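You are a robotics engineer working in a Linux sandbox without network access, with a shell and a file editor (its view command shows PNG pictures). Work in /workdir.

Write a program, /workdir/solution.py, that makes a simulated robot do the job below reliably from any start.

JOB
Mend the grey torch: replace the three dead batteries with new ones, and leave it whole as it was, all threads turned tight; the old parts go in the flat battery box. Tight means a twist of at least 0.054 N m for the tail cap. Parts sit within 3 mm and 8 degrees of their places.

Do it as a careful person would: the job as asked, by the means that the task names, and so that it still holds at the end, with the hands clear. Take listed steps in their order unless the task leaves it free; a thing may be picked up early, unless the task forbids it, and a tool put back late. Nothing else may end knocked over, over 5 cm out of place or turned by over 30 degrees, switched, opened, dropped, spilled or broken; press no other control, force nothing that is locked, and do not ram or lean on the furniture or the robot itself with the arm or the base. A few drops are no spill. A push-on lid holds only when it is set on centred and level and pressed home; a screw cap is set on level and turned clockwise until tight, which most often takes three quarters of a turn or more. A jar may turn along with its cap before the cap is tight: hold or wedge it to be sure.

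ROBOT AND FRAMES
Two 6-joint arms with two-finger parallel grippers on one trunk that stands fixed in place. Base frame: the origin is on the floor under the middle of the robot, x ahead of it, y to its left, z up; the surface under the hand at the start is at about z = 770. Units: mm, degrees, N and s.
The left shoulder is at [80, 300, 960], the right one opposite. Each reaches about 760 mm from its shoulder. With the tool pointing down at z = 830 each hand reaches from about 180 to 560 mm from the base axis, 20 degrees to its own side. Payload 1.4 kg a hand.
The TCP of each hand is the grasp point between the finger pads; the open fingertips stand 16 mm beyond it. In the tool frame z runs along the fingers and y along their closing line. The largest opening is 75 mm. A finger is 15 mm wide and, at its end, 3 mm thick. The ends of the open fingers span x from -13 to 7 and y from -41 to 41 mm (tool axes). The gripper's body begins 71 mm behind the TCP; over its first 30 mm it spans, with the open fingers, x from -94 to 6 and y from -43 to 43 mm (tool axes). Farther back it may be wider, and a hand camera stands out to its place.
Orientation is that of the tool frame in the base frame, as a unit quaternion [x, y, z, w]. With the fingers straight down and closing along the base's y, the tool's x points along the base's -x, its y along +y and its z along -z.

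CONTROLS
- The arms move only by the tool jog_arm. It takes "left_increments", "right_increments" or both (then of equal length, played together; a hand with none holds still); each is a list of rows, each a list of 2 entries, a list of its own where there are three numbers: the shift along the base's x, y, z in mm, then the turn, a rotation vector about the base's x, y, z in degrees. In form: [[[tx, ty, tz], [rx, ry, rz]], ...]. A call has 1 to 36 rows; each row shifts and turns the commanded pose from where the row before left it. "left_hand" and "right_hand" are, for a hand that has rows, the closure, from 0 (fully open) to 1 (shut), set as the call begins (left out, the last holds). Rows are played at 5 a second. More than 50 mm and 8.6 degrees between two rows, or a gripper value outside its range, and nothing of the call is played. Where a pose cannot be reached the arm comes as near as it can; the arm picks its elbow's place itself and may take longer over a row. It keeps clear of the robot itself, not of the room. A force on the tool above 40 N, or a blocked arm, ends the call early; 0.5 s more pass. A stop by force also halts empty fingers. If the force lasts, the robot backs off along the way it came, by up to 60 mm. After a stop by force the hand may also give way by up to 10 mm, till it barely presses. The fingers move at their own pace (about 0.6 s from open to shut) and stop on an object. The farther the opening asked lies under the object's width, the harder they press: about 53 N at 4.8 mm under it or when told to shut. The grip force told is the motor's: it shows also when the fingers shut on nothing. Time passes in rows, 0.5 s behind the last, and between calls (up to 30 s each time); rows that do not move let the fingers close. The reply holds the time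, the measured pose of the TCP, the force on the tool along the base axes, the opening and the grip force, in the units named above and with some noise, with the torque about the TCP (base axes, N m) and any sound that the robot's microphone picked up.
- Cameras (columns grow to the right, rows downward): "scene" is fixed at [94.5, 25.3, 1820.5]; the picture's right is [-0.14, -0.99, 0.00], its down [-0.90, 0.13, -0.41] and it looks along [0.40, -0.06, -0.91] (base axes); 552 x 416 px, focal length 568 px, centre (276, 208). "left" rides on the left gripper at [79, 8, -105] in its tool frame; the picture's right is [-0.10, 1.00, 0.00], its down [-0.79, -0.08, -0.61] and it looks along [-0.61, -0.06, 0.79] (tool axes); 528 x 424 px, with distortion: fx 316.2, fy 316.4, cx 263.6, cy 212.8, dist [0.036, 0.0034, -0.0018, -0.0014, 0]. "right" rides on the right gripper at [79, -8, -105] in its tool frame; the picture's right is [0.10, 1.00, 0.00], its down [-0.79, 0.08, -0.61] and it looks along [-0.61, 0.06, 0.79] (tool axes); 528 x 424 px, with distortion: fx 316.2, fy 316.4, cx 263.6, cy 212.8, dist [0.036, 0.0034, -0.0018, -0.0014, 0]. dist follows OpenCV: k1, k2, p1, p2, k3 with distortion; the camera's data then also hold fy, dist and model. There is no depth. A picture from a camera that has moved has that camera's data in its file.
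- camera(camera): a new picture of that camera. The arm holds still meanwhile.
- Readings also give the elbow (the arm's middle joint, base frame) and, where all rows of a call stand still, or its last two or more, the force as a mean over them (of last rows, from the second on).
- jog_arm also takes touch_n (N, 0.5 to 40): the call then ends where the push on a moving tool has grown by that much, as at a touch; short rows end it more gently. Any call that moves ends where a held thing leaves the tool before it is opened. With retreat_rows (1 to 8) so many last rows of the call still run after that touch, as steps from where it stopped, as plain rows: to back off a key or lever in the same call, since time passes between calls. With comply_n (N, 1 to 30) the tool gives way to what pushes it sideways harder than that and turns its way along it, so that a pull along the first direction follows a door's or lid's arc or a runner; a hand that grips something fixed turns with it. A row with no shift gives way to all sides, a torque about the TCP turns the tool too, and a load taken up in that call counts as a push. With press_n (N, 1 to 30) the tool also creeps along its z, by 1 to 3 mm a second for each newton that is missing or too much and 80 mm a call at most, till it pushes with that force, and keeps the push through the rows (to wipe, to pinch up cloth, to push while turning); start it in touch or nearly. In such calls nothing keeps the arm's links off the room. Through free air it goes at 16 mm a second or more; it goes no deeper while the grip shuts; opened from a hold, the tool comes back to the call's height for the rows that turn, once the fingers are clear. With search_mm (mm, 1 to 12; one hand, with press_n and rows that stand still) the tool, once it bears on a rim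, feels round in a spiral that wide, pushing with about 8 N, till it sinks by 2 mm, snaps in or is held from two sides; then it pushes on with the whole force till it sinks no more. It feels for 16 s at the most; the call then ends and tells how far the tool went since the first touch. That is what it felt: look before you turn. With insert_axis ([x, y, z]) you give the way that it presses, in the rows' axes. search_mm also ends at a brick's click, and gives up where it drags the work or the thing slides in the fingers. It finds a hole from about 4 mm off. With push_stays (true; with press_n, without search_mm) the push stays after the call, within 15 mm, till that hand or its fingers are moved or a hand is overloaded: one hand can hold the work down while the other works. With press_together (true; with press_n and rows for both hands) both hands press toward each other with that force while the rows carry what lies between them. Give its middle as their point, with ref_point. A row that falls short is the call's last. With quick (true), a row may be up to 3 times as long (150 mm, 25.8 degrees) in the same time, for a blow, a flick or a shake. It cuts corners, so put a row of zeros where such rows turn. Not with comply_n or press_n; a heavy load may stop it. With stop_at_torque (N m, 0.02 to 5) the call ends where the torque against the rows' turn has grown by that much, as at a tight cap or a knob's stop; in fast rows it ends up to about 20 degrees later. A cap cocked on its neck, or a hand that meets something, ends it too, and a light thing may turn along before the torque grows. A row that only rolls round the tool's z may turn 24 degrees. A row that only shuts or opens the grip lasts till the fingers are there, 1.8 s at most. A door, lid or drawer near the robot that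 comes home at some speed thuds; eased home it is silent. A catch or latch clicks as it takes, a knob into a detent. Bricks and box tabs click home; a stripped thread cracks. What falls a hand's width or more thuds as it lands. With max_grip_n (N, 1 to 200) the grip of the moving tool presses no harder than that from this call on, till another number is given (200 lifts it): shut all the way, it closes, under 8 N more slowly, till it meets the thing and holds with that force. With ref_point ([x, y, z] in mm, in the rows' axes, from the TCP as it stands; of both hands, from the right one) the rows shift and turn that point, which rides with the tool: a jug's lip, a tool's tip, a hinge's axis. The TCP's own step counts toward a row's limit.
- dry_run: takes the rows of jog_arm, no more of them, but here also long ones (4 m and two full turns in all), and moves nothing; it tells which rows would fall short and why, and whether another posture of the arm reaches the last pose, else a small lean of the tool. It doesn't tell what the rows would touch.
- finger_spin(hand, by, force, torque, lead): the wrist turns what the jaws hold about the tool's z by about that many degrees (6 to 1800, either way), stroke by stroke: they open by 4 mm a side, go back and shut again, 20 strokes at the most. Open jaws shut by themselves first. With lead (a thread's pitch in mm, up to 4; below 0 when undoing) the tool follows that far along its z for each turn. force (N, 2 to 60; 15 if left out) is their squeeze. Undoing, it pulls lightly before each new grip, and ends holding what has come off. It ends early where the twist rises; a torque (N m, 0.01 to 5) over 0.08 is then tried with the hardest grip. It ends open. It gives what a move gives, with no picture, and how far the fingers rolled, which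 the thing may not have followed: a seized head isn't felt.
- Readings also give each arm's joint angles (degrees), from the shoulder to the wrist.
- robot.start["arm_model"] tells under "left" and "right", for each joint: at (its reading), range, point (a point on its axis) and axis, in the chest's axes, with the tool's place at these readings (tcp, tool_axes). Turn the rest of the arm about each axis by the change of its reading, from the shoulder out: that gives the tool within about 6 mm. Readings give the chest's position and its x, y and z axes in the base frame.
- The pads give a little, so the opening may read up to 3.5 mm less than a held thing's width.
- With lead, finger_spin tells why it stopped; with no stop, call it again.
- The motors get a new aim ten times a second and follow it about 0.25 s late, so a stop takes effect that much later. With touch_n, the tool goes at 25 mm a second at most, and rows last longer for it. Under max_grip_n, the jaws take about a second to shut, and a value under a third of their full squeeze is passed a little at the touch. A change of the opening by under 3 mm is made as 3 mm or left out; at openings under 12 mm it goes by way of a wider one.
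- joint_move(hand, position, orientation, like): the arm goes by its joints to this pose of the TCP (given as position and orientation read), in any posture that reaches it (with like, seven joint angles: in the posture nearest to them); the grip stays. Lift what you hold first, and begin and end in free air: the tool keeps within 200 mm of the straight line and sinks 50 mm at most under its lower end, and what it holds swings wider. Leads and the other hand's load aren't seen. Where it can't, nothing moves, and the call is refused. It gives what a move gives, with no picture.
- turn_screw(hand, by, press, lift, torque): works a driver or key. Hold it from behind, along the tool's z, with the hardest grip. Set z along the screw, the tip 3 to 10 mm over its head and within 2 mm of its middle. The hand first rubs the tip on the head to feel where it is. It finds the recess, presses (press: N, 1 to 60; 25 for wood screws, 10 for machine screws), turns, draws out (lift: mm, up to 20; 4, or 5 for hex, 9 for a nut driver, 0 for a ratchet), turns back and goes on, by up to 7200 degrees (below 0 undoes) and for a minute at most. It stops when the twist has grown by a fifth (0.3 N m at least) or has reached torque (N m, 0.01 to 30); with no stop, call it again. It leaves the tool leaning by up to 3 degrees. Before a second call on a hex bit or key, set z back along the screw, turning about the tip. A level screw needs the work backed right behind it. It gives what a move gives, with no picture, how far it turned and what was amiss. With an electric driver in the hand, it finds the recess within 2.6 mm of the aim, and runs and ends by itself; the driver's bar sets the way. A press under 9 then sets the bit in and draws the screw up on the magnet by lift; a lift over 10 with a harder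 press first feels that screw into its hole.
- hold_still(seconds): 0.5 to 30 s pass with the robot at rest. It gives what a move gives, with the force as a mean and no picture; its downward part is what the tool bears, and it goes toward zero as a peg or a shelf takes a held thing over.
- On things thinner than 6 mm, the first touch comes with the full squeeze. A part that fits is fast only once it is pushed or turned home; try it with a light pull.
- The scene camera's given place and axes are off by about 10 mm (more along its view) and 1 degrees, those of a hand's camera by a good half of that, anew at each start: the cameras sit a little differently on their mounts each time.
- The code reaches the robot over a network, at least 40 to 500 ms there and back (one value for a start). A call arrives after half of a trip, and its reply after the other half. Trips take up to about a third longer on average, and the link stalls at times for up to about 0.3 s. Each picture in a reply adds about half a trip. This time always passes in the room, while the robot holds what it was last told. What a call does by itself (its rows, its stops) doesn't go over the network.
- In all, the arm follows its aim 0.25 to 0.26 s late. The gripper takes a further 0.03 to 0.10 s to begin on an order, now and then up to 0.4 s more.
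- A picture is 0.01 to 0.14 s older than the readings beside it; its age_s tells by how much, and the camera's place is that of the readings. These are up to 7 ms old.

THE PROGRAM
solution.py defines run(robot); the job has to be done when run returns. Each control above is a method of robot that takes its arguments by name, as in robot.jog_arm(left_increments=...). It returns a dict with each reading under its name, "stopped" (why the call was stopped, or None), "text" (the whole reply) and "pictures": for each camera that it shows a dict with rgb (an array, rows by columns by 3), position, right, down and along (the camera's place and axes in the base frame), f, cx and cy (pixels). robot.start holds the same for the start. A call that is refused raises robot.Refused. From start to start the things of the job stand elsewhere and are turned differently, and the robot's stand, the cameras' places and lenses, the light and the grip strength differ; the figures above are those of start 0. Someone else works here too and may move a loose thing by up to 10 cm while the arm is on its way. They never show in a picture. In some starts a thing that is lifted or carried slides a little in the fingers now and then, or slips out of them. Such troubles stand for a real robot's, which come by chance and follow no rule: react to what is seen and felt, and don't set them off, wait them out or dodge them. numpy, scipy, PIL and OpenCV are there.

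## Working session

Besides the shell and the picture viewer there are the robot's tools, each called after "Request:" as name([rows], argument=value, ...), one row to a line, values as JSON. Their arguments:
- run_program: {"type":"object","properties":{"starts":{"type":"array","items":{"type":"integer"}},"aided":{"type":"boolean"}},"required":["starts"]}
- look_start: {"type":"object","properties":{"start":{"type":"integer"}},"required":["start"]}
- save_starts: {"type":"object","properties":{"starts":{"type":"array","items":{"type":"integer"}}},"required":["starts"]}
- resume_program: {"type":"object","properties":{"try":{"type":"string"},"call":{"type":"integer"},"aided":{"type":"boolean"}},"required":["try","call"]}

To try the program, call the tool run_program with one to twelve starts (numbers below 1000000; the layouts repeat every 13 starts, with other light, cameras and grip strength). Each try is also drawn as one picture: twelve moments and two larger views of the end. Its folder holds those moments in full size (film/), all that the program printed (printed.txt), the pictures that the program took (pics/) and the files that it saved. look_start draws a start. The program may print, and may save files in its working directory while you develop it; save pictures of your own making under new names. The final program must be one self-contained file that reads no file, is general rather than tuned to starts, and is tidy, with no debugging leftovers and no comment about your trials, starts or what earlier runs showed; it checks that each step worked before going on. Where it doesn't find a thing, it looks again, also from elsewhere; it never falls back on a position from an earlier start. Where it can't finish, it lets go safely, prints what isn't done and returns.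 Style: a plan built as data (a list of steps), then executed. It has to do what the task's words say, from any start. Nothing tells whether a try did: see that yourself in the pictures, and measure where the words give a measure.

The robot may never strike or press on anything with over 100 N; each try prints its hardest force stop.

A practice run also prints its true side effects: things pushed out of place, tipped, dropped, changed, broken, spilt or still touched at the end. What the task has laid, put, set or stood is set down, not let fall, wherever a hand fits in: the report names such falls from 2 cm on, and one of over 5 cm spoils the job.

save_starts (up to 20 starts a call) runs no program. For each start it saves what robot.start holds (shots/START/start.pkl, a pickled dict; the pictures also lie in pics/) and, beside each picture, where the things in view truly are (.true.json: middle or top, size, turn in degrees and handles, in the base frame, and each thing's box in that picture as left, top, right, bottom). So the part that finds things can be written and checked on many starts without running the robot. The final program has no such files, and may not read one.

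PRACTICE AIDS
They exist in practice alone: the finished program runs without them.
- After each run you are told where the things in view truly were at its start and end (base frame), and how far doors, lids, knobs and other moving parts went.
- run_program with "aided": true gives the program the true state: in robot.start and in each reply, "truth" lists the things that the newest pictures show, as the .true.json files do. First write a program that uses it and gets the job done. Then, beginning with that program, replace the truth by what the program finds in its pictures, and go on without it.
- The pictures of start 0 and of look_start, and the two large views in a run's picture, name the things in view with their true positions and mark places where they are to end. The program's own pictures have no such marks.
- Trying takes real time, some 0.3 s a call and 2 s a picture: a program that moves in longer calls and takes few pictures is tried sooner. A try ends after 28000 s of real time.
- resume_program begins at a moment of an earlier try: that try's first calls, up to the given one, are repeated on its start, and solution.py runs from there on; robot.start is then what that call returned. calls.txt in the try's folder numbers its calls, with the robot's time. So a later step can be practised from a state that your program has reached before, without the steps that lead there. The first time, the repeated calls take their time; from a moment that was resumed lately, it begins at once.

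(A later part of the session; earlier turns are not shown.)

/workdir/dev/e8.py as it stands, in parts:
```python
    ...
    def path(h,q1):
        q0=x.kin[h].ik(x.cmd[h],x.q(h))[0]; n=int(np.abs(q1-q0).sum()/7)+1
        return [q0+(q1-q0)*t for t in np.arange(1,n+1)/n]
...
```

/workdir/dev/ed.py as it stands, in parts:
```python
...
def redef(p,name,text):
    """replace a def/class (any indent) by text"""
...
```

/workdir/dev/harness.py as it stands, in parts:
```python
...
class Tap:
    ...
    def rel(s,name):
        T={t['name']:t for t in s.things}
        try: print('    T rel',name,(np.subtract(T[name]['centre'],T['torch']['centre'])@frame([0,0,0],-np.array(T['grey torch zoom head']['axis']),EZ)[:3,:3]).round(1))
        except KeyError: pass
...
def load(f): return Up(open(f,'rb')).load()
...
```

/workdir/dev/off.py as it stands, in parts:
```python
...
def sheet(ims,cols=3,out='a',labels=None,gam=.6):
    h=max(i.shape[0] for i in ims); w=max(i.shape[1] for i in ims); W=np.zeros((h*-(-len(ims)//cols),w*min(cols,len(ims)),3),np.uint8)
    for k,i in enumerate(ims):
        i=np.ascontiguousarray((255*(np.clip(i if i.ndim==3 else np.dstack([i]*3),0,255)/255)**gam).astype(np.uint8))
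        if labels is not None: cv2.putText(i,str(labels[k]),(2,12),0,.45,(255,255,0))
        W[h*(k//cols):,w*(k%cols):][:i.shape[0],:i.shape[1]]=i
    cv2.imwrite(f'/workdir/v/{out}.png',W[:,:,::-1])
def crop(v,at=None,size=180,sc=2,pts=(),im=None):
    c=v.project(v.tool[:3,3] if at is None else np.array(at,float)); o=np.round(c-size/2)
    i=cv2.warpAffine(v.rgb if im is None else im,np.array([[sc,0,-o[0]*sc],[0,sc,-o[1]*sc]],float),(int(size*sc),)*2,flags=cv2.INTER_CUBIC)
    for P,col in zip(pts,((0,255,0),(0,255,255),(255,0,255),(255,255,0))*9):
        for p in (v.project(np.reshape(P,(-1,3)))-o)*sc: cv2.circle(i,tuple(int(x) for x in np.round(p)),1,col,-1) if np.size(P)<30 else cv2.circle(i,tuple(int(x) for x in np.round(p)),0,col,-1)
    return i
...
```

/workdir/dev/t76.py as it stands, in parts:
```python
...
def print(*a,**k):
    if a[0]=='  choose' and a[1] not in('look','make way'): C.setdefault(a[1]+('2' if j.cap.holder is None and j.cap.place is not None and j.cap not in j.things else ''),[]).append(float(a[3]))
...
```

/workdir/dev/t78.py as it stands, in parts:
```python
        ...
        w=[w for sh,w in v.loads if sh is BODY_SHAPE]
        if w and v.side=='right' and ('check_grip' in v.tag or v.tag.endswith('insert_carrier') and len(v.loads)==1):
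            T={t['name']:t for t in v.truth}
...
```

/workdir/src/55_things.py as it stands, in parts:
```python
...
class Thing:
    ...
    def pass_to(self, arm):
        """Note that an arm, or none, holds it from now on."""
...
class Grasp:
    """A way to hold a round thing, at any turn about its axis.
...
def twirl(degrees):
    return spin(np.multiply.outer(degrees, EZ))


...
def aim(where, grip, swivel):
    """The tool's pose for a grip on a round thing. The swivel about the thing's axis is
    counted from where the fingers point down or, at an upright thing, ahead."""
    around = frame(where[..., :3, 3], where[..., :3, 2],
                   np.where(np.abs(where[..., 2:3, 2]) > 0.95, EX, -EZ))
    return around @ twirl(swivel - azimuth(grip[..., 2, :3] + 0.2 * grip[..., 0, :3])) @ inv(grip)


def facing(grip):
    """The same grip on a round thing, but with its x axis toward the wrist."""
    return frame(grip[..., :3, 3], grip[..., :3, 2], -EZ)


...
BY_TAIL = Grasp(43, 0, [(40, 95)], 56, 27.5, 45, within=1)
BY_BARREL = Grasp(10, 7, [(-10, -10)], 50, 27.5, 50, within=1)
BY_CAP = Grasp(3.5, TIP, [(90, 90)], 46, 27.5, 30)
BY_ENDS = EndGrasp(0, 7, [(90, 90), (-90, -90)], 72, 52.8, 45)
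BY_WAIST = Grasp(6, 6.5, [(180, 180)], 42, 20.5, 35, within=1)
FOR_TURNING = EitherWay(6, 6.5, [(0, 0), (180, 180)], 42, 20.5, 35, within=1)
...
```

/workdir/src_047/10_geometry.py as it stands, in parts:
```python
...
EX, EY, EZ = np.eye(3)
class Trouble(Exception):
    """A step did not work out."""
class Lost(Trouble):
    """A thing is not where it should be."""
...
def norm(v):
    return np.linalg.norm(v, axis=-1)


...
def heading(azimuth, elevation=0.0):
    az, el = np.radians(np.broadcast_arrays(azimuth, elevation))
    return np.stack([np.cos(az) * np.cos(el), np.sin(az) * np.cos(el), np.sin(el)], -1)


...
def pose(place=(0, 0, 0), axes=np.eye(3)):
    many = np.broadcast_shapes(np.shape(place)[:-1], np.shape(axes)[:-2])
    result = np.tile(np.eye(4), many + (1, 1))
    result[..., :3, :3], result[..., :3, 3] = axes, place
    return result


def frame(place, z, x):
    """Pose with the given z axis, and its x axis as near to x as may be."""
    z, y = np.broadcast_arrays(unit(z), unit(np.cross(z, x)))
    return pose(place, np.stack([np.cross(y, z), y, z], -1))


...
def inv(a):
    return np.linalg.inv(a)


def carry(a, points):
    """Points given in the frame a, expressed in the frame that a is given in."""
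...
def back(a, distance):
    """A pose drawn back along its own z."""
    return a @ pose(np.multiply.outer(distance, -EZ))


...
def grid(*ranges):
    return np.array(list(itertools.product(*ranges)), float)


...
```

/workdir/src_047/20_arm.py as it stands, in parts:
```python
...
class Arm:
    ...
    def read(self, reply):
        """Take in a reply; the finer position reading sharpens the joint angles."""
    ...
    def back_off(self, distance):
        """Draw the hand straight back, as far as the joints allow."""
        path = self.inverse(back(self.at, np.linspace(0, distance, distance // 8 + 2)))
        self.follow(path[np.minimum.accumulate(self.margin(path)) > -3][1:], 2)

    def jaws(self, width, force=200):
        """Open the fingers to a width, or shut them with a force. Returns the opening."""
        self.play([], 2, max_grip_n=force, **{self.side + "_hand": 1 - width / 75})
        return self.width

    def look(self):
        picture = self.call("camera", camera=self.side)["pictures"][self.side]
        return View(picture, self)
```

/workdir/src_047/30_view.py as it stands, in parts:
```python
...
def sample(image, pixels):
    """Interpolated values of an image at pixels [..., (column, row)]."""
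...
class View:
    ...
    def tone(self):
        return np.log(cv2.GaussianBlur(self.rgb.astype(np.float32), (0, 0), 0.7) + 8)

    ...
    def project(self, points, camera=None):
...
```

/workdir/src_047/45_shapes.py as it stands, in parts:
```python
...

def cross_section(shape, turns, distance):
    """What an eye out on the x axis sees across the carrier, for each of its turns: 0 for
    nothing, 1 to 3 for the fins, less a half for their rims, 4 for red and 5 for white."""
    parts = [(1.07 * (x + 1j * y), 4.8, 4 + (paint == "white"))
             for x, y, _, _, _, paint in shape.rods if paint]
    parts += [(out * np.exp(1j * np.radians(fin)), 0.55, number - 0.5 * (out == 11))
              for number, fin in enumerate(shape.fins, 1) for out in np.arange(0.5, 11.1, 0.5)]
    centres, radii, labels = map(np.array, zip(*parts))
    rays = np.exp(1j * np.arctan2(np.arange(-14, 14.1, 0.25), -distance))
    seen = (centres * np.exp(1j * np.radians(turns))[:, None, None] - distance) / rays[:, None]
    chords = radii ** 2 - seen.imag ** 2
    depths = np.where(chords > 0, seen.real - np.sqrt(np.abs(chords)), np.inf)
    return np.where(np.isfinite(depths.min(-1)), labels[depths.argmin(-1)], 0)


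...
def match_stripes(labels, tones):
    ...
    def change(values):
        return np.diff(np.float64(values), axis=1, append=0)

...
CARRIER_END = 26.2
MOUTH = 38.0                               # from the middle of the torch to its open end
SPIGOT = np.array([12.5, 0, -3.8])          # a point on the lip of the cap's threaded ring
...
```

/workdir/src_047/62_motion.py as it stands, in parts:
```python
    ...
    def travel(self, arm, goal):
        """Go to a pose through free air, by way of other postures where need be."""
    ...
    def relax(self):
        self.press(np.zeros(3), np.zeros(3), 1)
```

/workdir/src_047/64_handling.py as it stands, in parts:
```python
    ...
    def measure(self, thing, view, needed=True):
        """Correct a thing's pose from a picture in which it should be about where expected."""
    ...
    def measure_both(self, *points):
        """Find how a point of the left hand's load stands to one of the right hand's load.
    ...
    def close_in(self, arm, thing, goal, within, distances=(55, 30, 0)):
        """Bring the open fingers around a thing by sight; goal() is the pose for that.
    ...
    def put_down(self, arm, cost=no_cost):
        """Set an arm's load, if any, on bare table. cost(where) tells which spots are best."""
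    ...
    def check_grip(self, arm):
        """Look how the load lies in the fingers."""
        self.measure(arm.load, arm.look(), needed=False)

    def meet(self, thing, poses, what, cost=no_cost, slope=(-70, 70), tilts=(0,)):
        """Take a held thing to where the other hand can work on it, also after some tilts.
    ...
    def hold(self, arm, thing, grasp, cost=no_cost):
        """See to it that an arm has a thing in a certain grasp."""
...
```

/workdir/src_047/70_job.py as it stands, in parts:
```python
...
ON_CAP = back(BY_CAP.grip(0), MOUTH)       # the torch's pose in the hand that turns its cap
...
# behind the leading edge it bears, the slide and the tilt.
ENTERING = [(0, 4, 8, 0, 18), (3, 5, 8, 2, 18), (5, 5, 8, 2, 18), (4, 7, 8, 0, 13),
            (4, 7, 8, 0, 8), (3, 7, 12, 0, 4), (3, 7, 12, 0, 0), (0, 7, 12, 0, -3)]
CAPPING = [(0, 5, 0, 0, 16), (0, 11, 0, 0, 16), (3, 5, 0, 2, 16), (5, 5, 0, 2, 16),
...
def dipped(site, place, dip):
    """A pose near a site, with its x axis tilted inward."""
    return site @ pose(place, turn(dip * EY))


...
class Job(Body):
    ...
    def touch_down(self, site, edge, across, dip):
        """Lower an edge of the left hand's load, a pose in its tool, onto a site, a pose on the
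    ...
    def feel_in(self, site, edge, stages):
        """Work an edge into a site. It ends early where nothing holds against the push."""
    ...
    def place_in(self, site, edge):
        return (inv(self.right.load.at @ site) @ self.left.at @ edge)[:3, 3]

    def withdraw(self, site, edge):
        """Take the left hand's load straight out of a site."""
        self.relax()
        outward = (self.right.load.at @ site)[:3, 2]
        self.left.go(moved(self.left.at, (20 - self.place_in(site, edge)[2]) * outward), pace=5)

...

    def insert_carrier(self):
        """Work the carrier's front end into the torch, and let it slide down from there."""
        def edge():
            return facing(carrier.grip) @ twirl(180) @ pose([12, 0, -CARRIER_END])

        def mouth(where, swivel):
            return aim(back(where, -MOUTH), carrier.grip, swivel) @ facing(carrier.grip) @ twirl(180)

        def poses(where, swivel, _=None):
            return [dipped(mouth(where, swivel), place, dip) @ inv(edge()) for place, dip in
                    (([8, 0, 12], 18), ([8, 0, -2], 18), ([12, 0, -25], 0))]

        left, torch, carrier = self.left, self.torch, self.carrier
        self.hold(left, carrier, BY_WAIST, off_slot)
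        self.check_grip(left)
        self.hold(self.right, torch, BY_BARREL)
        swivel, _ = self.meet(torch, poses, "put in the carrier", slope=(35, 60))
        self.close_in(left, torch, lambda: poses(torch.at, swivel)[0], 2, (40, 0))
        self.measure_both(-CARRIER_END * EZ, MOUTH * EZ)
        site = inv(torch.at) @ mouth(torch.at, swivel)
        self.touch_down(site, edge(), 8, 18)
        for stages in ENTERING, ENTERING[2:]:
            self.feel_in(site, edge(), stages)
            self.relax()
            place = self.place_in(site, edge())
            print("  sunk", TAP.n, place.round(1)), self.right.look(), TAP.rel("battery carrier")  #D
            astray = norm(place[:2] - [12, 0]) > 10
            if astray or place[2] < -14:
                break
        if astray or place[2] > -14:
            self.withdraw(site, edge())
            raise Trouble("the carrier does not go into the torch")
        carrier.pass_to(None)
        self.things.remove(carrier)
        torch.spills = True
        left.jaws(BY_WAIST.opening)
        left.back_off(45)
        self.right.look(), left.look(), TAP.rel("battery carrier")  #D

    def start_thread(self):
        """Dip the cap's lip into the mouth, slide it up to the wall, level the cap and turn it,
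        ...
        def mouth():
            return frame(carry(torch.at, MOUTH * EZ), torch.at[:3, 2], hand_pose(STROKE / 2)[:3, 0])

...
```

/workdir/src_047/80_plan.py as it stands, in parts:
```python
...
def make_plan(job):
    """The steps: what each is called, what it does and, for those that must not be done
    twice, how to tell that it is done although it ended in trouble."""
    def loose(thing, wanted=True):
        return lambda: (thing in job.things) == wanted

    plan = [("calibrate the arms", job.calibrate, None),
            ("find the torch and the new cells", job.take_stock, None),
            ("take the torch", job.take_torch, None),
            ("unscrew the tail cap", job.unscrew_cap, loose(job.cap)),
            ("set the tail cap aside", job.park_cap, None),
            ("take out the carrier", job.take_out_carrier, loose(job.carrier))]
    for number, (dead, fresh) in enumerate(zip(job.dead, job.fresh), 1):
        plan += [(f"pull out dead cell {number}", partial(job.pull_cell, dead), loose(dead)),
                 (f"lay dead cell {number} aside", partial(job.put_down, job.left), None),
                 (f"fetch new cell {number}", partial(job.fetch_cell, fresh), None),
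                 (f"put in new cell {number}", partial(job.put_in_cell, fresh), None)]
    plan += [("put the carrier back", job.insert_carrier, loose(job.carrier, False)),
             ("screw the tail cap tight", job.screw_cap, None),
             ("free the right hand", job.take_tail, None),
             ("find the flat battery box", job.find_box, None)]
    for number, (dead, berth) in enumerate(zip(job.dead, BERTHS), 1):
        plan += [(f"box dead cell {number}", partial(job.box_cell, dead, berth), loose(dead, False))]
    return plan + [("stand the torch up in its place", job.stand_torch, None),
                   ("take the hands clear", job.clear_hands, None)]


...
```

```bash
cd /workdir && cat > dev/t79.py <<'E'
exec(open('/workdir/dev/off.py').read())
def wide_contact(end, view):
    """How much lighter than its surround the wide contact is, on the carrier's tail end that
    lies about at a pose."""
    square = frame(end[:3, 3], end[:3, 2], view.camera[:3, 3] - end[:3, 3])
    middles = grid([0], np.arange(-2, 2.1, 0.5), np.arange(-3, 3.1, 0.5))
    points = middles[:, None] + np.array([-3, -1.5, 0, 1.5, 3, -8, -6, 6, 8])[:, None] * EY
    reds = sample(view.tone[..., 0], view.project(carry(square, points)))
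    return (reds[:, :5].min(1) - reds[:, 5:].max(1)).max()
K=load('/workdir/dev/mouth.pkl')
R=[(round(float(wide_contact(back(w,-MOUTH-3),v)),2),bool(i),k) for k,(v,w,i) in K.items()]
print(sorted(r[0] for r in R if r[1])); print(sorted(r[0] for r in R if not r[1]))
bad=[r for r in R if (r[0]>.2)!=r[1]]; print(bad)
if bad: sheet([crop(K[r[2]][0],carry(K[r[2]][1],[0,0,40]),130,2) for r in bad],6)
E
timeout 500 python3 dev/t79.py
```

```text
[0.3, 0.36, 0.36, 0.37, 0.4, 0.43, 0.44, 0.46, 0.47, 0.5, 0.51, 0.54, 0.58, 0.6, 0.61, 0.62, 0.64, 0.65, 0.67, 0.67, 0.71, 0.75, 0.76, 0.77, 0.79, 0.79, 0.81, 0.81, 0.83, 0.83, 0.84, 0.85, 0.86, 0.91, 0.93, 0.94, 0.95, 0.98, 0.99]
[-0.18, -0.14, -0.07, 0.11, 0.14, 0.16, 0.17, 0.25, 0.33, 0.33, 0.35, 0.38, 0.4, 0.44, 0.45, 0.45, 0.46, 0.47, 0.53, 0.54, 0.55, 0.55, 0.55, 0.55, 0.56, 0.56, 0.58, 0.6, 0.62, 0.64, 0.66, 0.67, 0.68, 0.68, 0.69, 0.69, 0.7, 0.7, 0.7, 0.71, 0.71, 0.71, 0.72, 0.72, 0.73, 0.74, 0.75, 0.76, 0.77, 0.78, 0.88, 0.9, 0.91]
[(0.72, False, ('046_start16', 240)), (0.67, False, ('046_start19', 239)), (0.64, False, ('046_start22', 252)), (0.55, False, ('046_start22', 894)), (0.56, False, ('046_start22', 926)), (0.45, False, ('046_start22', 948)), (0.77, False, ('046_start24', 250)), (0.73, False, ('046_start26', 248)), (0.69, False, ('046_start27', 242)), (0.75, False, ('046_start28', 248)), (0.58, False, ('046_start28', 906)), (0.46, False, ('046_start28', 934)), (0.68, False, ('046_start30', 244)), (0.33, False, ('046_start30', 1045)), (0.45, False, ('046_start30', 1123)), (0.7, False, ('046_start30', 1153)), (0.38, False, ('046_start30', 1180)), (0.78, False, ('046_start31', 255)), (0.72, False, ('046_start34', 243)), (0.6, False, ('046_start34', 854)), (0.47, False, ('046_start34', 884)), (0.54, False, ('046_start34',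 914)), (0.91, False, ('046_start38', 263)), (0.62, False, ('047_start39', 246)), (0.35, False, ('047_start39', 998)), (0.4, False, ('047_start39', 1044)), (0.25, False, ('047_start39', 1089)), (0.7, False, ('047_start39', 1131)), (0.55, False, ('047_start39', 1176)), (0.71, False, ('047_start40', 244)), (0.55, False, ('047_start40', 843)), (0.55, False, ('047_start40', 898)), (0.74, False, ('047_start41', 238)), (0.7, False, ('047_start41', 850)), (0.9, False, ('047_start42', 243)), (0.71, False, ('047_start42', 857)), (0.56, False, ('047_start43', 251)), (0.69, False, ('047_start43', 907)), (0.66, False, ('047_start44', 234)), (0.68, False, ('047_start44', 975)), (0.88, False, ('047_start45', 238)), (0.53, False, ('047_start45', 809)), (0.44, False, ('047_start46', 245)), (0.33, False, ('047_start46', 913)), (0.76, False, ('047_start49', 245)), (0.71, False, ('047_start51', 274))]
```

```bash
cd /workdir && cat > dev/t79.py <<'E'
exec(open('/workdir/dev/off.py').read())
def wide_contact(end, view):
    """How much lighter than its surround the wide contact is, on the carrier's tail end that
    lies about at a pose."""
    square = frame(end[:3, 3], view.camera[:3, 3] - end[:3, 3], view.camera[:3, 0])
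    middles = carry(square, grid(*[np.arange(-3, 3.1, 0.25)] * 2, [0]))
    ways = heading(np.r_[0:360:15]) @ end[:3, :3].T
    inner, outer = (sample(view.tone[..., 0], view.project(middles[:, None] + radius * ways))
                    for radius in (3, 8.5))
    return (inner.min(1) - outer.max(1)).max()
K=load('/workdir/dev/mouth.pkl')
R=[(round(float(wide_contact(back(w,-MOUTH-3),v)),2),bool(i),k) for k,(v,w,i) in K.items()]
print(sorted(r[0] for r in R if r[1])); print(sorted(r[0] for r in R if not r[1]))
bad=sorted([r for r in R if r[1]])[:6]+sorted([r for r in R if not r[1]])[-6:]
sheet([crop(K[r[2]][0],carry(K[r[2]][1],[0,0,40]),130,2) for r in bad],6,labels=[r[0] for r in bad])
E
timeout 500 python3 dev/t79.py
```

```text
[0.05, 0.16, 0.17, 0.2, 0.28, 0.33, 0.33, 0.36, 0.38, 0.38, 0.4, 0.41, 0.43, 0.45, 0.46, 0.51, 0.55, 0.56, 0.56, 0.56, 0.57, 0.59, 0.62, 0.63, 0.64, 0.64, 0.66, 0.68, 0.69, 0.73, 0.74, 0.74, 0.76, 0.77, 0.8, 0.81, 0.87, 0.89, 0.95]
[-0.52, -0.47, -0.42, -0.37, -0.37, -0.29, -0.27, -0.24, -0.24, -0.23, -0.21, -0.18, -0.16, -0.16, -0.16, -0.15, -0.12, -0.12, -0.12, -0.09, -0.04, -0.03, 0.04, 0.08, 0.11, 0.13, 0.15, 0.16, 0.17, 0.18, 0.2, 0.21, 0.22, 0.23, 0.23, 0.24, 0.28, 0.37, 0.45, 0.46, 0.48, 0.5, 0.5, 0.53, 0.54, 0.56, 0.56, 0.57, 0.59, 0.8, 0.82, 0.82, 0.87]
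```

View /workdir/v/a.png

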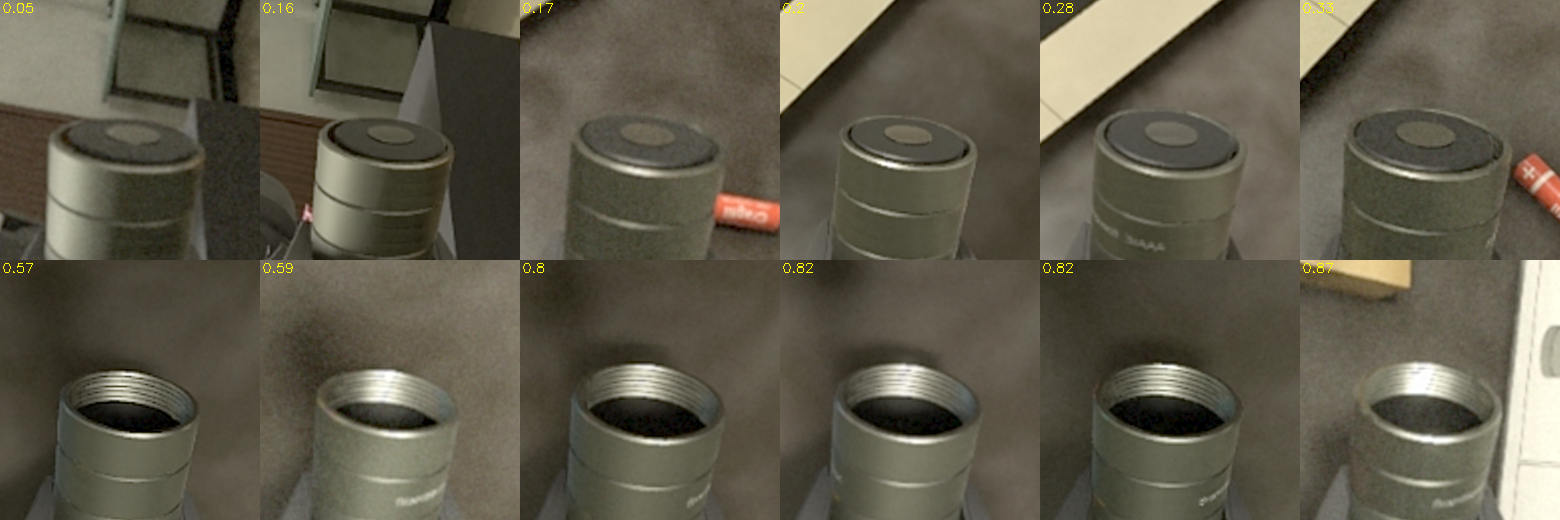

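```bash
cd /workdir && sed -i 's/    return (inner.min(1) - outer.max(1)).max()/    return ((inner - outer).mean(1) \/ (inner.std(1) + outer.std(1) + 0.02)).max()/; s/for radius in (3, 8.5)/for radius in (3, 8)/' dev/t79.py && timeout 500 python3 dev/t79.py
```

```text
[2.94, 3.3, 3.55, 3.95, 4.49, 5.29, 5.55, 5.77, 6.67, 6.79, 6.94, 7.17, 7.19, 7.69, 8.73, 8.83, 9.13, 9.45, 9.49, 9.8, 10.07, 10.09, 10.2, 10.22, 10.22, 10.31, 10.59, 10.68, 10.78, 12.0, 13.14, 13.7, 14.25, 14.25, 14.62, 14.64, 16.43, 20.79, 21.79]
[0.23, 0.33, 1.02, 1.07, 1.17, 1.23, 1.23, 1.24, 1.33, 1.35, 1.36, 1.42, 1.44, 1.45, 1.46, 1.47, 1.48, 1.5, 1.5, 1.54, 1.55, 1.56, 1.57, 1.6, 1.62, 1.75, 1.86, 1.9, 1.91, 1.94, 1.97, 1.97, 2.0, 2.01, 2.11, 2.14, 2.14, 2.15, 2.19, 2.29, 2.36, 2.38, 2.44, 2.45, 2.54, 2.65, 2.66, 2.72, 2.75, 2.84, 2.85, 3.52, 3.61]
```

```bash
cd /workdir && python3 - <<'E'
import sys; sys.path.insert(0,'/workdir/dev'); from ed import *
sub('55','Grasp(10, 7, [(-10, -10)], 50','Grasp(10, 7, [(-8, -8)], 50','[(180, 180)], 42, 20.5, 35','[(180, 180)], 42, 20.5, 45','(180, 180)], 42, 20.5, 35','(180, 180)], 42, 20.5, 45')
sub('45','''def cross_section(''','''def wide_contact(end, view):
    """How clearly the wide contact on the carrier's tail end shows, near a pose."""
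    square = frame(end[:3, 3], view.camera[:3, 3] - end[:3, 3], view.camera[:3, 0])
    middles = carry(square, grid(*[np.arange(-3, 3.1, 0.25)] * 2, [0]))
    ways = heading(np.r_[0:360:15]) @ end[:3, :3].T
    inner, outer = (sample(view.tone[..., 0], view.project(middles[:, None] + radius * ways))
                    for radius in (3, 8))
    return ((inner - outer).mean(1) / (inner.std(1) + outer.std(1) + 0.02)).max()


def cross_section(''')
sub('70','''ENTERING = [(0, 4, 8, 0, 18), (3, 5, 8, 2, 18), (5, 5, 8, 2, 18), (4, 7, 8, 0, 13),
            (4, 7, 8, 0, 8), (3, 7, 12, 0, 4), (3, 7, 12, 0, 0), (0, 7, 12, 0, -3)]''',
'''ENTERING = [(0, 4, 8, 0, 18), (3, 5, 8, 2, 18), (4, 6, 8, 1, 18), (3, 7, 8, 0, 13),
            (2, 7, 8, 0, 8), (2, 7, 12, 0, 4), (1, 7, 12, 0, 0), (0, 7, 12, 0, -4)]''')
redef('70','insert_carrier','''
    def insert_carrier(self):
        """Work the carrier's front end into the torch, and let it slide down from there. It is
        tilted toward one finger, as it would swivel between them the other way."""
        def sideways(share):
            return facing(carrier.grip) @ twirl(np.where(share < 0.5, -90, 90))

        def mouth(where, swivel, share):
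            return aim(back(where, -MOUTH), carrier.grip, swivel) @ sideways(share)

        def poses(where, swivel, share):
            return [dipped(mouth(where, swivel, share), place, dip) @ inv(sideways(share) @ FRONT_RIM)
                    for place, dip in (([8, 0, 12], 18), ([8, 0, -2], 18), ([12, 0, -25], 0))]

        left, torch, carrier = self.left, self.torch, self.carrier
        self.hold(left, carrier, BY_WAIST, off_slot)
        self.hold(self.right, torch, BY_BARREL)
        self.check_grip(left)
        swivel, share = self.meet(torch, poses, "put in the carrier", slope=(42, 65))
        self.close_in(left, torch, lambda: poses(torch.at, swivel, share)[0], 2, (40, 0))
        self.measure_both(-CARRIER_END * EZ, MOUTH * EZ)
        site, edge = inv(torch.at) @ mouth(torch.at, swivel, share), sideways(share) @ FRONT_RIM
        self.touch_down(site, edge, 8, 18)
        for stages in ENTERING, ENTERING[3:]:
            self.feel_in(site, edge, stages)
            self.relax()
            place = self.place_in(site, edge)
            print("  sunk", TAP.n, place.round(1)), self.right.look(), TAP.rel("battery carrier")  #D
            astray = norm(place[:2] - [12, 0]) > 7
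            if astray or place[2] < -14:
                break
        if astray or place[2] > -14:
            self.withdraw(site, edge)
            self.put_down(left)
            raise Trouble("the carrier does not go into the torch")
        carrier.pass_to(None)
        self.things.remove(carrier)
        torch.spills = True
        left.jaws(BY_WAIST.opening)
        left.back_off(45)

    def put_carrier_back(self):
        """Insert the carrier, and see that its tail end shows in the torch's mouth."""
        def contact(arm):
            view = arm.look()
            self.measure(torch, view, needed=False)
            print("  contact", TAP.n, wide_contact(back(torch.at, -MOUTH - 3), view)), TAP.rel("battery carrier")  #D
            return wide_contact(back(torch.at, -MOUTH - 3), view)

        def poses(where, swivel, _):
            return [back(aim(where, ON_CAP, swivel), 30)]

        torch = self.torch
        if self.carrier in self.things:
            self.insert_carrier()
        self.hold(self.right, torch, BY_BARREL)
        if contact(self.right) > 5:
            return
        choice = self.meet(torch, poses, "look into the torch", slope=(35, 65))
        self.travel(self.left, poses(torch.at, *choice)[0])
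        if contact(self.left) < 3:
            torch.spills = False
            self.things.append(self.carrier)
            raise Lost(self.carrier)
''')
sub('45','MOUTH = 38.0 ','FRONT_RIM = pose([12, 0, -CARRIER_END])    # on the carrier\nMOUTH = 38.0 ')
sub('80','job.insert_carrier, loose(job.carrier, False))','job.put_carrier_back, None)')
E
cat > dev/t80.py <<'E'
exec(open('/workdir/dev/off.py').read())
def calls(run,lo,hi,side='left'):
    print('==',run)
    for n,name,kw,r in load(f'/workdir/runs/{run}/log.pkl'):
        if lo<=n<=hi and name!='camera': print(n,r.get('time'),'w',r.get(side+'_grip_width'),r.get(side+'_grasp_force'),r.get(side+'_position'),r.get('left_wrist_force'),r.get('right_wrist_force'),[(k[0],len(v)) for k,v in kw.items() if 'incr' in k],kw.get('max_grip_n') or '',[l for l in r['text'].split('\n') if 'heard' in l] or '')
if __name__=='__main__':
    a=sys.argv[1:]
    for k in range(0,len(a),4): calls(a[k],int(a[k+1]),int(a[k+2]),a[k+3])
E
python3 dev/t80.py 047_start42 91 99 left 047_start51 97 104 left; grep -B8 -A14 "TROUBLE 95" runs/047_start42/log.txt | cut -c1-170;  grep -B8 -A14 "TROUBLE 100" runs/047_start51/log.txt | cut -c1-170
```

```text
== 047_start42
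92 208.2 w 56.1 0.2 [308.7, 227.4, 866.1] [1.6, -0.8, -0.2] [-4.0, 1.2, 0.7] [('l', 2)]  
93 210.2 w 28.4 41.4 [309.7, 227.3, 866.1] [-0.9, -0.8, 0.6] [-4.1, 0.7, 0.3] [('l', 2)] 45 
94 212.8 w 28.4 41.7 [309.5, 226.8, 902.5] [-0.2, 0.4, -4.4] [-5.0, 1.3, -0.2] [('l', 9)]  
95 216.3 w 0.0 23.3 [352.8, 84.1, 895.5] [0.0, -0.1, -0.6] [-0.3, 0.6, 0.9] [('l', 12)]  
96 217.7 w 0.0 23.1 [352.8, 84.1, 895.5] [-0.9, 0.1, -0.7] [2.8, -0.2, 0.0] [('l', 3), ('r', 3)]  
97 218.9 w 5.9 0.0 [353.0, 84.2, 895.5] [0.5, 0.0, -0.3] [2.4, -0.7, 0.3] [('l', 2)] 200 
98 221.3 w 5.9 0.0 [334.0, 91.9, 934.8] [0.7, 0.5, -2.8] [2.5, -0.8, 0.0] [('l', 8)]  
99 222.5 w 5.9 0.1 [334.0, 91.8, 935.0] [-0.1, 0.4, -3.1] [2.0, 0.1, 1.2] [('r', 2)] 200 
== 047_start51
97 195.3 w 55.8 0.1 [394.8, -106.5, 880.7] [0.6, -2.3, 0.8] [4.1, 0.9, 1.3] [('l', 2)]  
98 196.2 w 55.8 0.1 [395.0, -107.7, 880.7] [0.2, -0.9, 0.3] [2.8, -0.4, 0.3] [('l', 2)]  
99 198.2 w 28.2 39.8 [394.8, -107.9, 880.8] [0.6, -0.9, 0.8] [3.5, 0.3, 0.0] [('l', 2)] 45 
100 201.2 w 0.0 2.5 [395.4, -107.3, 919.2] [0.2, -0.9, -0.8] [0.5, 0.1, -0.1] [('l', 9)]  
101 202.3 w 0.0 2.4 [396.1, -106.7, 919.3] [-0.1, -1.1, -0.1] [-4.0, -0.8, -1.1] [('l', 3), ('r', 3)]  
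102 203.5 w 5.9 0.0 [396.1, -106.7, 919.2] [-1.1, 2.4, -0.4] [-3.1, -0.1, 0.2] [('l', 2)] 200 
103 205.7 w 5.9 0.1 [385.1, -108.8, 963.1] [-2.6, 9.0, -2.9] [-2.6, 0.1, -1.5] [('l', 8)]  
104 206.7 w 5.9 0.1 [385.0, -108.8, 963.2] [-3.7, 9.1, -2.8] [-2.6, 0.1, -0.1] [('r', 2)] 200 
  choose pick up the torch [94.41  0.68] 0.18
  measure 87 l torch [-0.4  0.6  1.4 -0.2  0.3  0. ] 0.67
  measure 89 l torch [ 0.1  0.5  0.5 -0.2 -0.  -0. ] 0.71
  measure 91 l torch [ 0.2 -0.1 -0.5 -0.2 -0.  -0. ] 0.64
  grip 93 torch 28.4
  choose hand over the torch [369.91  40.72 865.61 129.23  58.05 -75.38  -8.79   0.34] 1.3
  ! 95 jog_arm stopped in row 8 (left hand): the held thing left the tool; the commanded pose is now the measured one ['stopped in row 8 (left hand): the held thing left 
take the torch: stopped in row 8 (left hand): the held thing left the tool; the commanded pose is now the measured one
  TROUBLE 95 ['carry_out', 'take_torch', 'hold', 'hand_over', 'meet', 'travel', 'follow', 'play']
  choose look [ -0.21  -0.34  38.35 310.  ] 0.21
  choose look [  0.33  -0.23  41.97 310.  ] 0.24
  choose look [  0.27   0.31  16.91 310.  ] 0.19
  spot torch [0.29, 0.25, 0.25, 0.76, 0.76, 0.61, 0.61] [(array([363., -70., 820.]), 0.07), (array([474.,  59., 821.]), 0.07), (array([397., -98., 823.]), 0.05), (array([
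  choose pick up the torch [8.8 0.5] 2.81
  measure 111 r torch [ 0.9  1.7 -2.1 -0.4 -0.7 -0.1] 0.69
  measure 113 r torch [-1.4  1.9 -0.   0.1  0.2  0.3] 0.72
  measure 119 r torch [-0.1 -0.3 -0.2  0.4  0.8 -0. ] 0.73
  grip 121 torch 27.9
== mark 122 t=269 take the torch 04:03 320 MB
  choose turn the cap [331.1   30.39 865.56 104.36  47.11  14.4   58.8    0.26] 3.56
  measure 129 r torch [-0.1 -0.5 -0.3 -1.  -0.4  0.1] 0.7
  measure 132 l torch [-0.2  0.2  2.9 -2.1 -0.2 -0.4] 0.42
  measure 134 l torch [ 0.2  0.2 -0.5  0.3 -0.1  0.2] 0.54
== mark 84 t=174 find the torch and the new cells 04:01 267 MB
  choose pick up the torch [16.35  0.58] 0.37
  measure 88 l torch [ 0.9 -0.1  3.6  0.   0.3  0. ] 0.67
  measure 92 l torch [ 0.3 -0.2  1.2 -0.1  0.2  0. ] 0.68
  measure 94 l torch [ 0.2  0.2 -1.2  0.  -0.1 -0. ] 0.71
  grip 99 torch 28.2
  ! 100 jog_arm stopped in row 8 (left hand): the held thing left the tool; the commanded pose is now the measured one ['stopped in row 8 (left hand): the held thing left
take the torch: stopped in row 8 (left hand): the held thing left the tool; the commanded pose is now the measured one
  TROUBLE 100 ['carry_out', 'take_torch', 'pick', 'go', 'follow', 'play']
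  choose look [  0.24  -0.32 -29.95 310.  ] 0.42
  choose look [  0.35   0.21 -60.53 310.  ] 0.22
  choose look [ -0.18   0.36 -48.41 310.  ] 0.2
  spot torch [0.84, 0.23, 0.22, 0.46, 0.46, 0.41, 0.41] [(array([389., -92., 820.]), 0.51), (array([ 367., -247.,  822.]), 0.09), (array([ 355., -190.,  823.]), 0.1), (ar
  choose pick up the torch [-115.94    0.61] 0.57
  measure 115 l torch [ 0.4 -1.8 -0.4 -0.3  0.1 -0. ] 0.74
  measure 117 l torch [-0.1 -0.8  0.2 -0.1  0.  -0. ] 0.78
  measure 119 l torch [-0.5 -0.4  0.9  0.2 -0.4  0. ] 0.68
  grip 121 torch 28.2
  choose hand over the torch [ 379.4  -114.08  850.    131.57   39.02   41.94  -21.79    0.77] 1.48
  measure 130 l torch [ 0.6  0.9  0.1 -0.  -0.3  0.2] 0.75
  measure 133 r torch [-0.2 -0.8  0.3  0.3  1.2 -0.8] 0.75
  measure 137 r torch [ 0.  -0.2 -0.2  0.   0.   0. ] 0.7
  measure 140 r torch [-0.4  0.6  0.4  0.  -0.2  0.1] 0.65
```

```bash
cd /workdir; awk '/mark .* fetch new cell 2/{f=1} f' runs/047_start49/log.txt | grep -v "choose look\|^      \[" | sed 's/array//g; s/np.float64//g; s/  */ /g' | cut -c1-180 | head -75
```

```text
== mark 592 t=1004 fetch new cell 2 04:35 326 MB
 measure 593 r carrier [ 0.8 0.7 -0.3 4.7 1.5 1.2] 0.45 turn 5+-4 err 2
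 askew [4.5]
 choose pick up the new cell [-0.51 0.46] 0.65
 measure 596 l new cell [ 2.5 0.3 -1. 0. 0.5 0.2] 1.35
 measure 599 l new cell [ 0.3 0.5 -0.8 -0. 0.4 -0.2] 1.33
 measure 602 l new cell [-0.2 -0.8 -0.2 0. 0.5 -0. ] 1.31
 grip 606 new cell 8.8
 measure 608 l new cell [-0. -0.1 0. -0. 0.8 -0.4] 1.22
 choose put in a cell [ 381.06 -16.99 891.73 9.13 16.03 76.85 -138.16 0.89] 2.16
 measure 614 r carrier [-1.1 0.3 -0.3 2.3 0.7 0.9] 0.62 turn 2+-5 err 0
 measure 616 l carrier [ 0.4 -0.5 -1.2 -0. -0.2 0.2] 0.61 turn 0+-5 err 0
 measure 619 l carrier [ 1.5 1.6 2. -0.2 0. 0.8] 0.41 turn 0+-5 err 0
 measure 623 l new cell [ 0.4 0.2 0.6 -0.3 -0.3 0.7] 1.02
 measure 623 l carrier [-1.6 -0.2 -4.7 0.4 -0.1 -1.3] 0.27 turn 0+-6 err -2
 measure 623 r new cell [-0.1 -0.5 -1.1 -0.3 -2.8 2.8] 1.13
 measure 623 r carrier [-0.4 -0.7 3.8 -2.5 0. -0.4] 0.59 turn -2+-4 err 0
 both [ -7.6 -11.9 4.2] [ -5.2 -15.9 7.5] [ -6.3 -10.3 7.1] [ -3.8 -13.2 8.3]
 ring [ 0.44 -0.01]
 unsettled 638 [-0.26 0.91 -1.91 -0.01 0.06 -0.13]
 feel 642 0 4 [-5.3 2.5 2.7 -0. 19.9 -0. ] 4.0 4.0
 feel 645 3 5 [-1.4 5. -1.8 1.1 20. -0.4] 6.0 5.0
 feel 647 5 5 [-0.4 5.1 -2.3 0.4 20. -0.2] 6.0 7.0
 feel 649 7 5 [ 1.3 5.1 -2.6 0.3 20. -0.2] 9.0 10.0
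 feel 652 4 7 [ 0. 6.2 -6.6 -0. 14.1 -0.7] 7.0 8.0
 feel 655 3 8 [-0.5 5.6 -6.9 -0.5 8.8 -0.5] 10.0 10.0
 feel 658 1 13 [-1.7 4.7 -6.5 -0.4 4.7 -0.8] 16.0 14.0
 feel 661 0 17 [-2.6 4. -7.9 0.2 3.9 -0.5] 21.0 18.0
 measure 664 r carrier [ 0.2 0.6 4.6 12.1 1.3 2.7] 0.49 turn 12+-9 err -10
 proud 664 [ -0.4 0. -20.1 -0. -0. 19.9] 0.64 [1.2, 1.5]
 ring [ 0.04 -0.01]
 ! 666 jog_arm stopped in row 7 (left hand): the held thing left the tool; the commanded pose is now the measured one ['stopped in row 7 (left hand): the held thing left the tool; 
put in new cell 2: stopped in row 7 (left hand): the held thing left the tool; the commanded pose is now the measured one
 TROUBLE 666 ['carry_out', 'put_in_cell', 'seat_cell', 'withdraw', 'go', 'follow', 'play']
 choose make way [472.9 -18.92 894.58 -0.91] 2.29
 choose make way [480. -68.52 896.11 -6.92] 3.04
 spot new cell [0.6, 0.6, 0.55, 0.55] [(([376., -28., 772.]), 0.43), (([376., -28., 772.]), 0.32), (([ 467., -161., 773.]), 0.22), (([ 468., -161., 773.]), 0.28)]
 measure 680 r carrier [ 0.3 0.1 -0.2 5. 0.1 0.5] 0.68 turn 5+-7 err -15
 askew [13.03]
 choose pick up the new cell [2.38 0.15] 102.38
 cost [0.33] [2.4 0.1]
 choose pick up the new cell [-0.06 0.5 ] 102.44
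 cost [0.3] [-0.1 0.5]
 choose set down the carrier [341.29 42.41 -2.54 34.2 8.19 0.4 ] 1.9
 measure 683 r carrier [ 0.7 -1.1 0.6 6.2 4.2 -0.4] 0.66 turn 8+-6 err -23
 measure 695 r carrier [-0.5 1.5 -2.4 -2.2 -1.2 0.1] 0.42 turn -2+-8 err -29
 choose pick up the new cell [0.02 0.49] 102.42
 cost [0.29] [0. 0.5]
put in new cell 2: there is no room or reach to pick up the new cell
 TROUBLE 695 ['carry_out', 'put_in_cell', 'seat_cell', 'hold', 'pick', 'choose']
 choose pick up the carrier [-0.02 0.89] 101.67
 cost [101.35] [-0. 0.9]
 choose pick up the carrier [0.06 0.97] 0.3
 measure 702 l carrier [-0.5 2.3 0.2 -4.1 -2.9 -0.1] 0.5 turn -5+-9 err -24
 measure 705 l carrier [ 0.4 -2.1 -0. -5.6 -5.1 -0.5] 0.51 turn -8+-9 err -17
 measure 707 l carrier [ 0.9 -0.6 -0.4 -10.8 -6.4 -0. ] 0.66 turn -12+-9 err -4
 grip 712 carrier 20.4
 choose set down the carrier [389.75 343.7 -17.33 0.08 0.02 0.45] 0.28
 measure 715 l carrier [ 0.2 0.2 0. 7.5 0.2 -0.1] 0.61 turn 8+-11 err -5
 measure 725 l carrier [-0.9 0.3 -1.7 -5. 0.6 -0.2] 0.61 turn -5+-11 err 3
put in new cell 2: there is no room or reach to pick up the carrier
 TROUBLE 725 ['carry_out', 'put_in_cell', 'seat_cell', 'present_slot', 'hold', 'pick', 'choose']
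 choose pick up the carrier [0. 0.55] 1.04
 measure 731 l carrier [ 2.1 0.3 -1.2 5. -0.2 -0.6] 0.69 turn 5+-6 err -3
 measure 734 l carrier [ 0.3 -0.1 -1. 0. 0.8 0.1] 0.69 turn 0+-5 err -3
 measure 737 l carrier [-0.2 -0. -0.1 -2.5 0.3 -0.1] 0.75 turn -2+-6 err 0
 grip 739 carrier 21.2
 choose hand over the carrier [370.57 13.83 987.16 6.07 47.48 -80.27 62.61 0.75] 11.9
 measure 744 l carrier [-0.4 -0.1 0.2 0.1 -0.4 -0. ] 0.87 turn 0+-7 err -1
 measure 747 r carrier [-0.6 -0. -0.9 -8.1 -0.4 -9.5] 0.38 turn -12+-8 err 13
 measure 749 r carrier [0.3 0. 0.5 1.7 0.2 1.9] 0.48 turn 2+-9 err 10
 measure 751 r carrier [ 0.3 0.2 -1. 0.2 -0.5 -0.1] 0.4 turn 0+-8 err 10
 grip 759 carrier 52.8
 measure 763 r carrier [ -0.8 -0.3 0.1 -15. -0.7 -16.7] 1.16 turn -22+-10 err 35
 askew [68.21]
```

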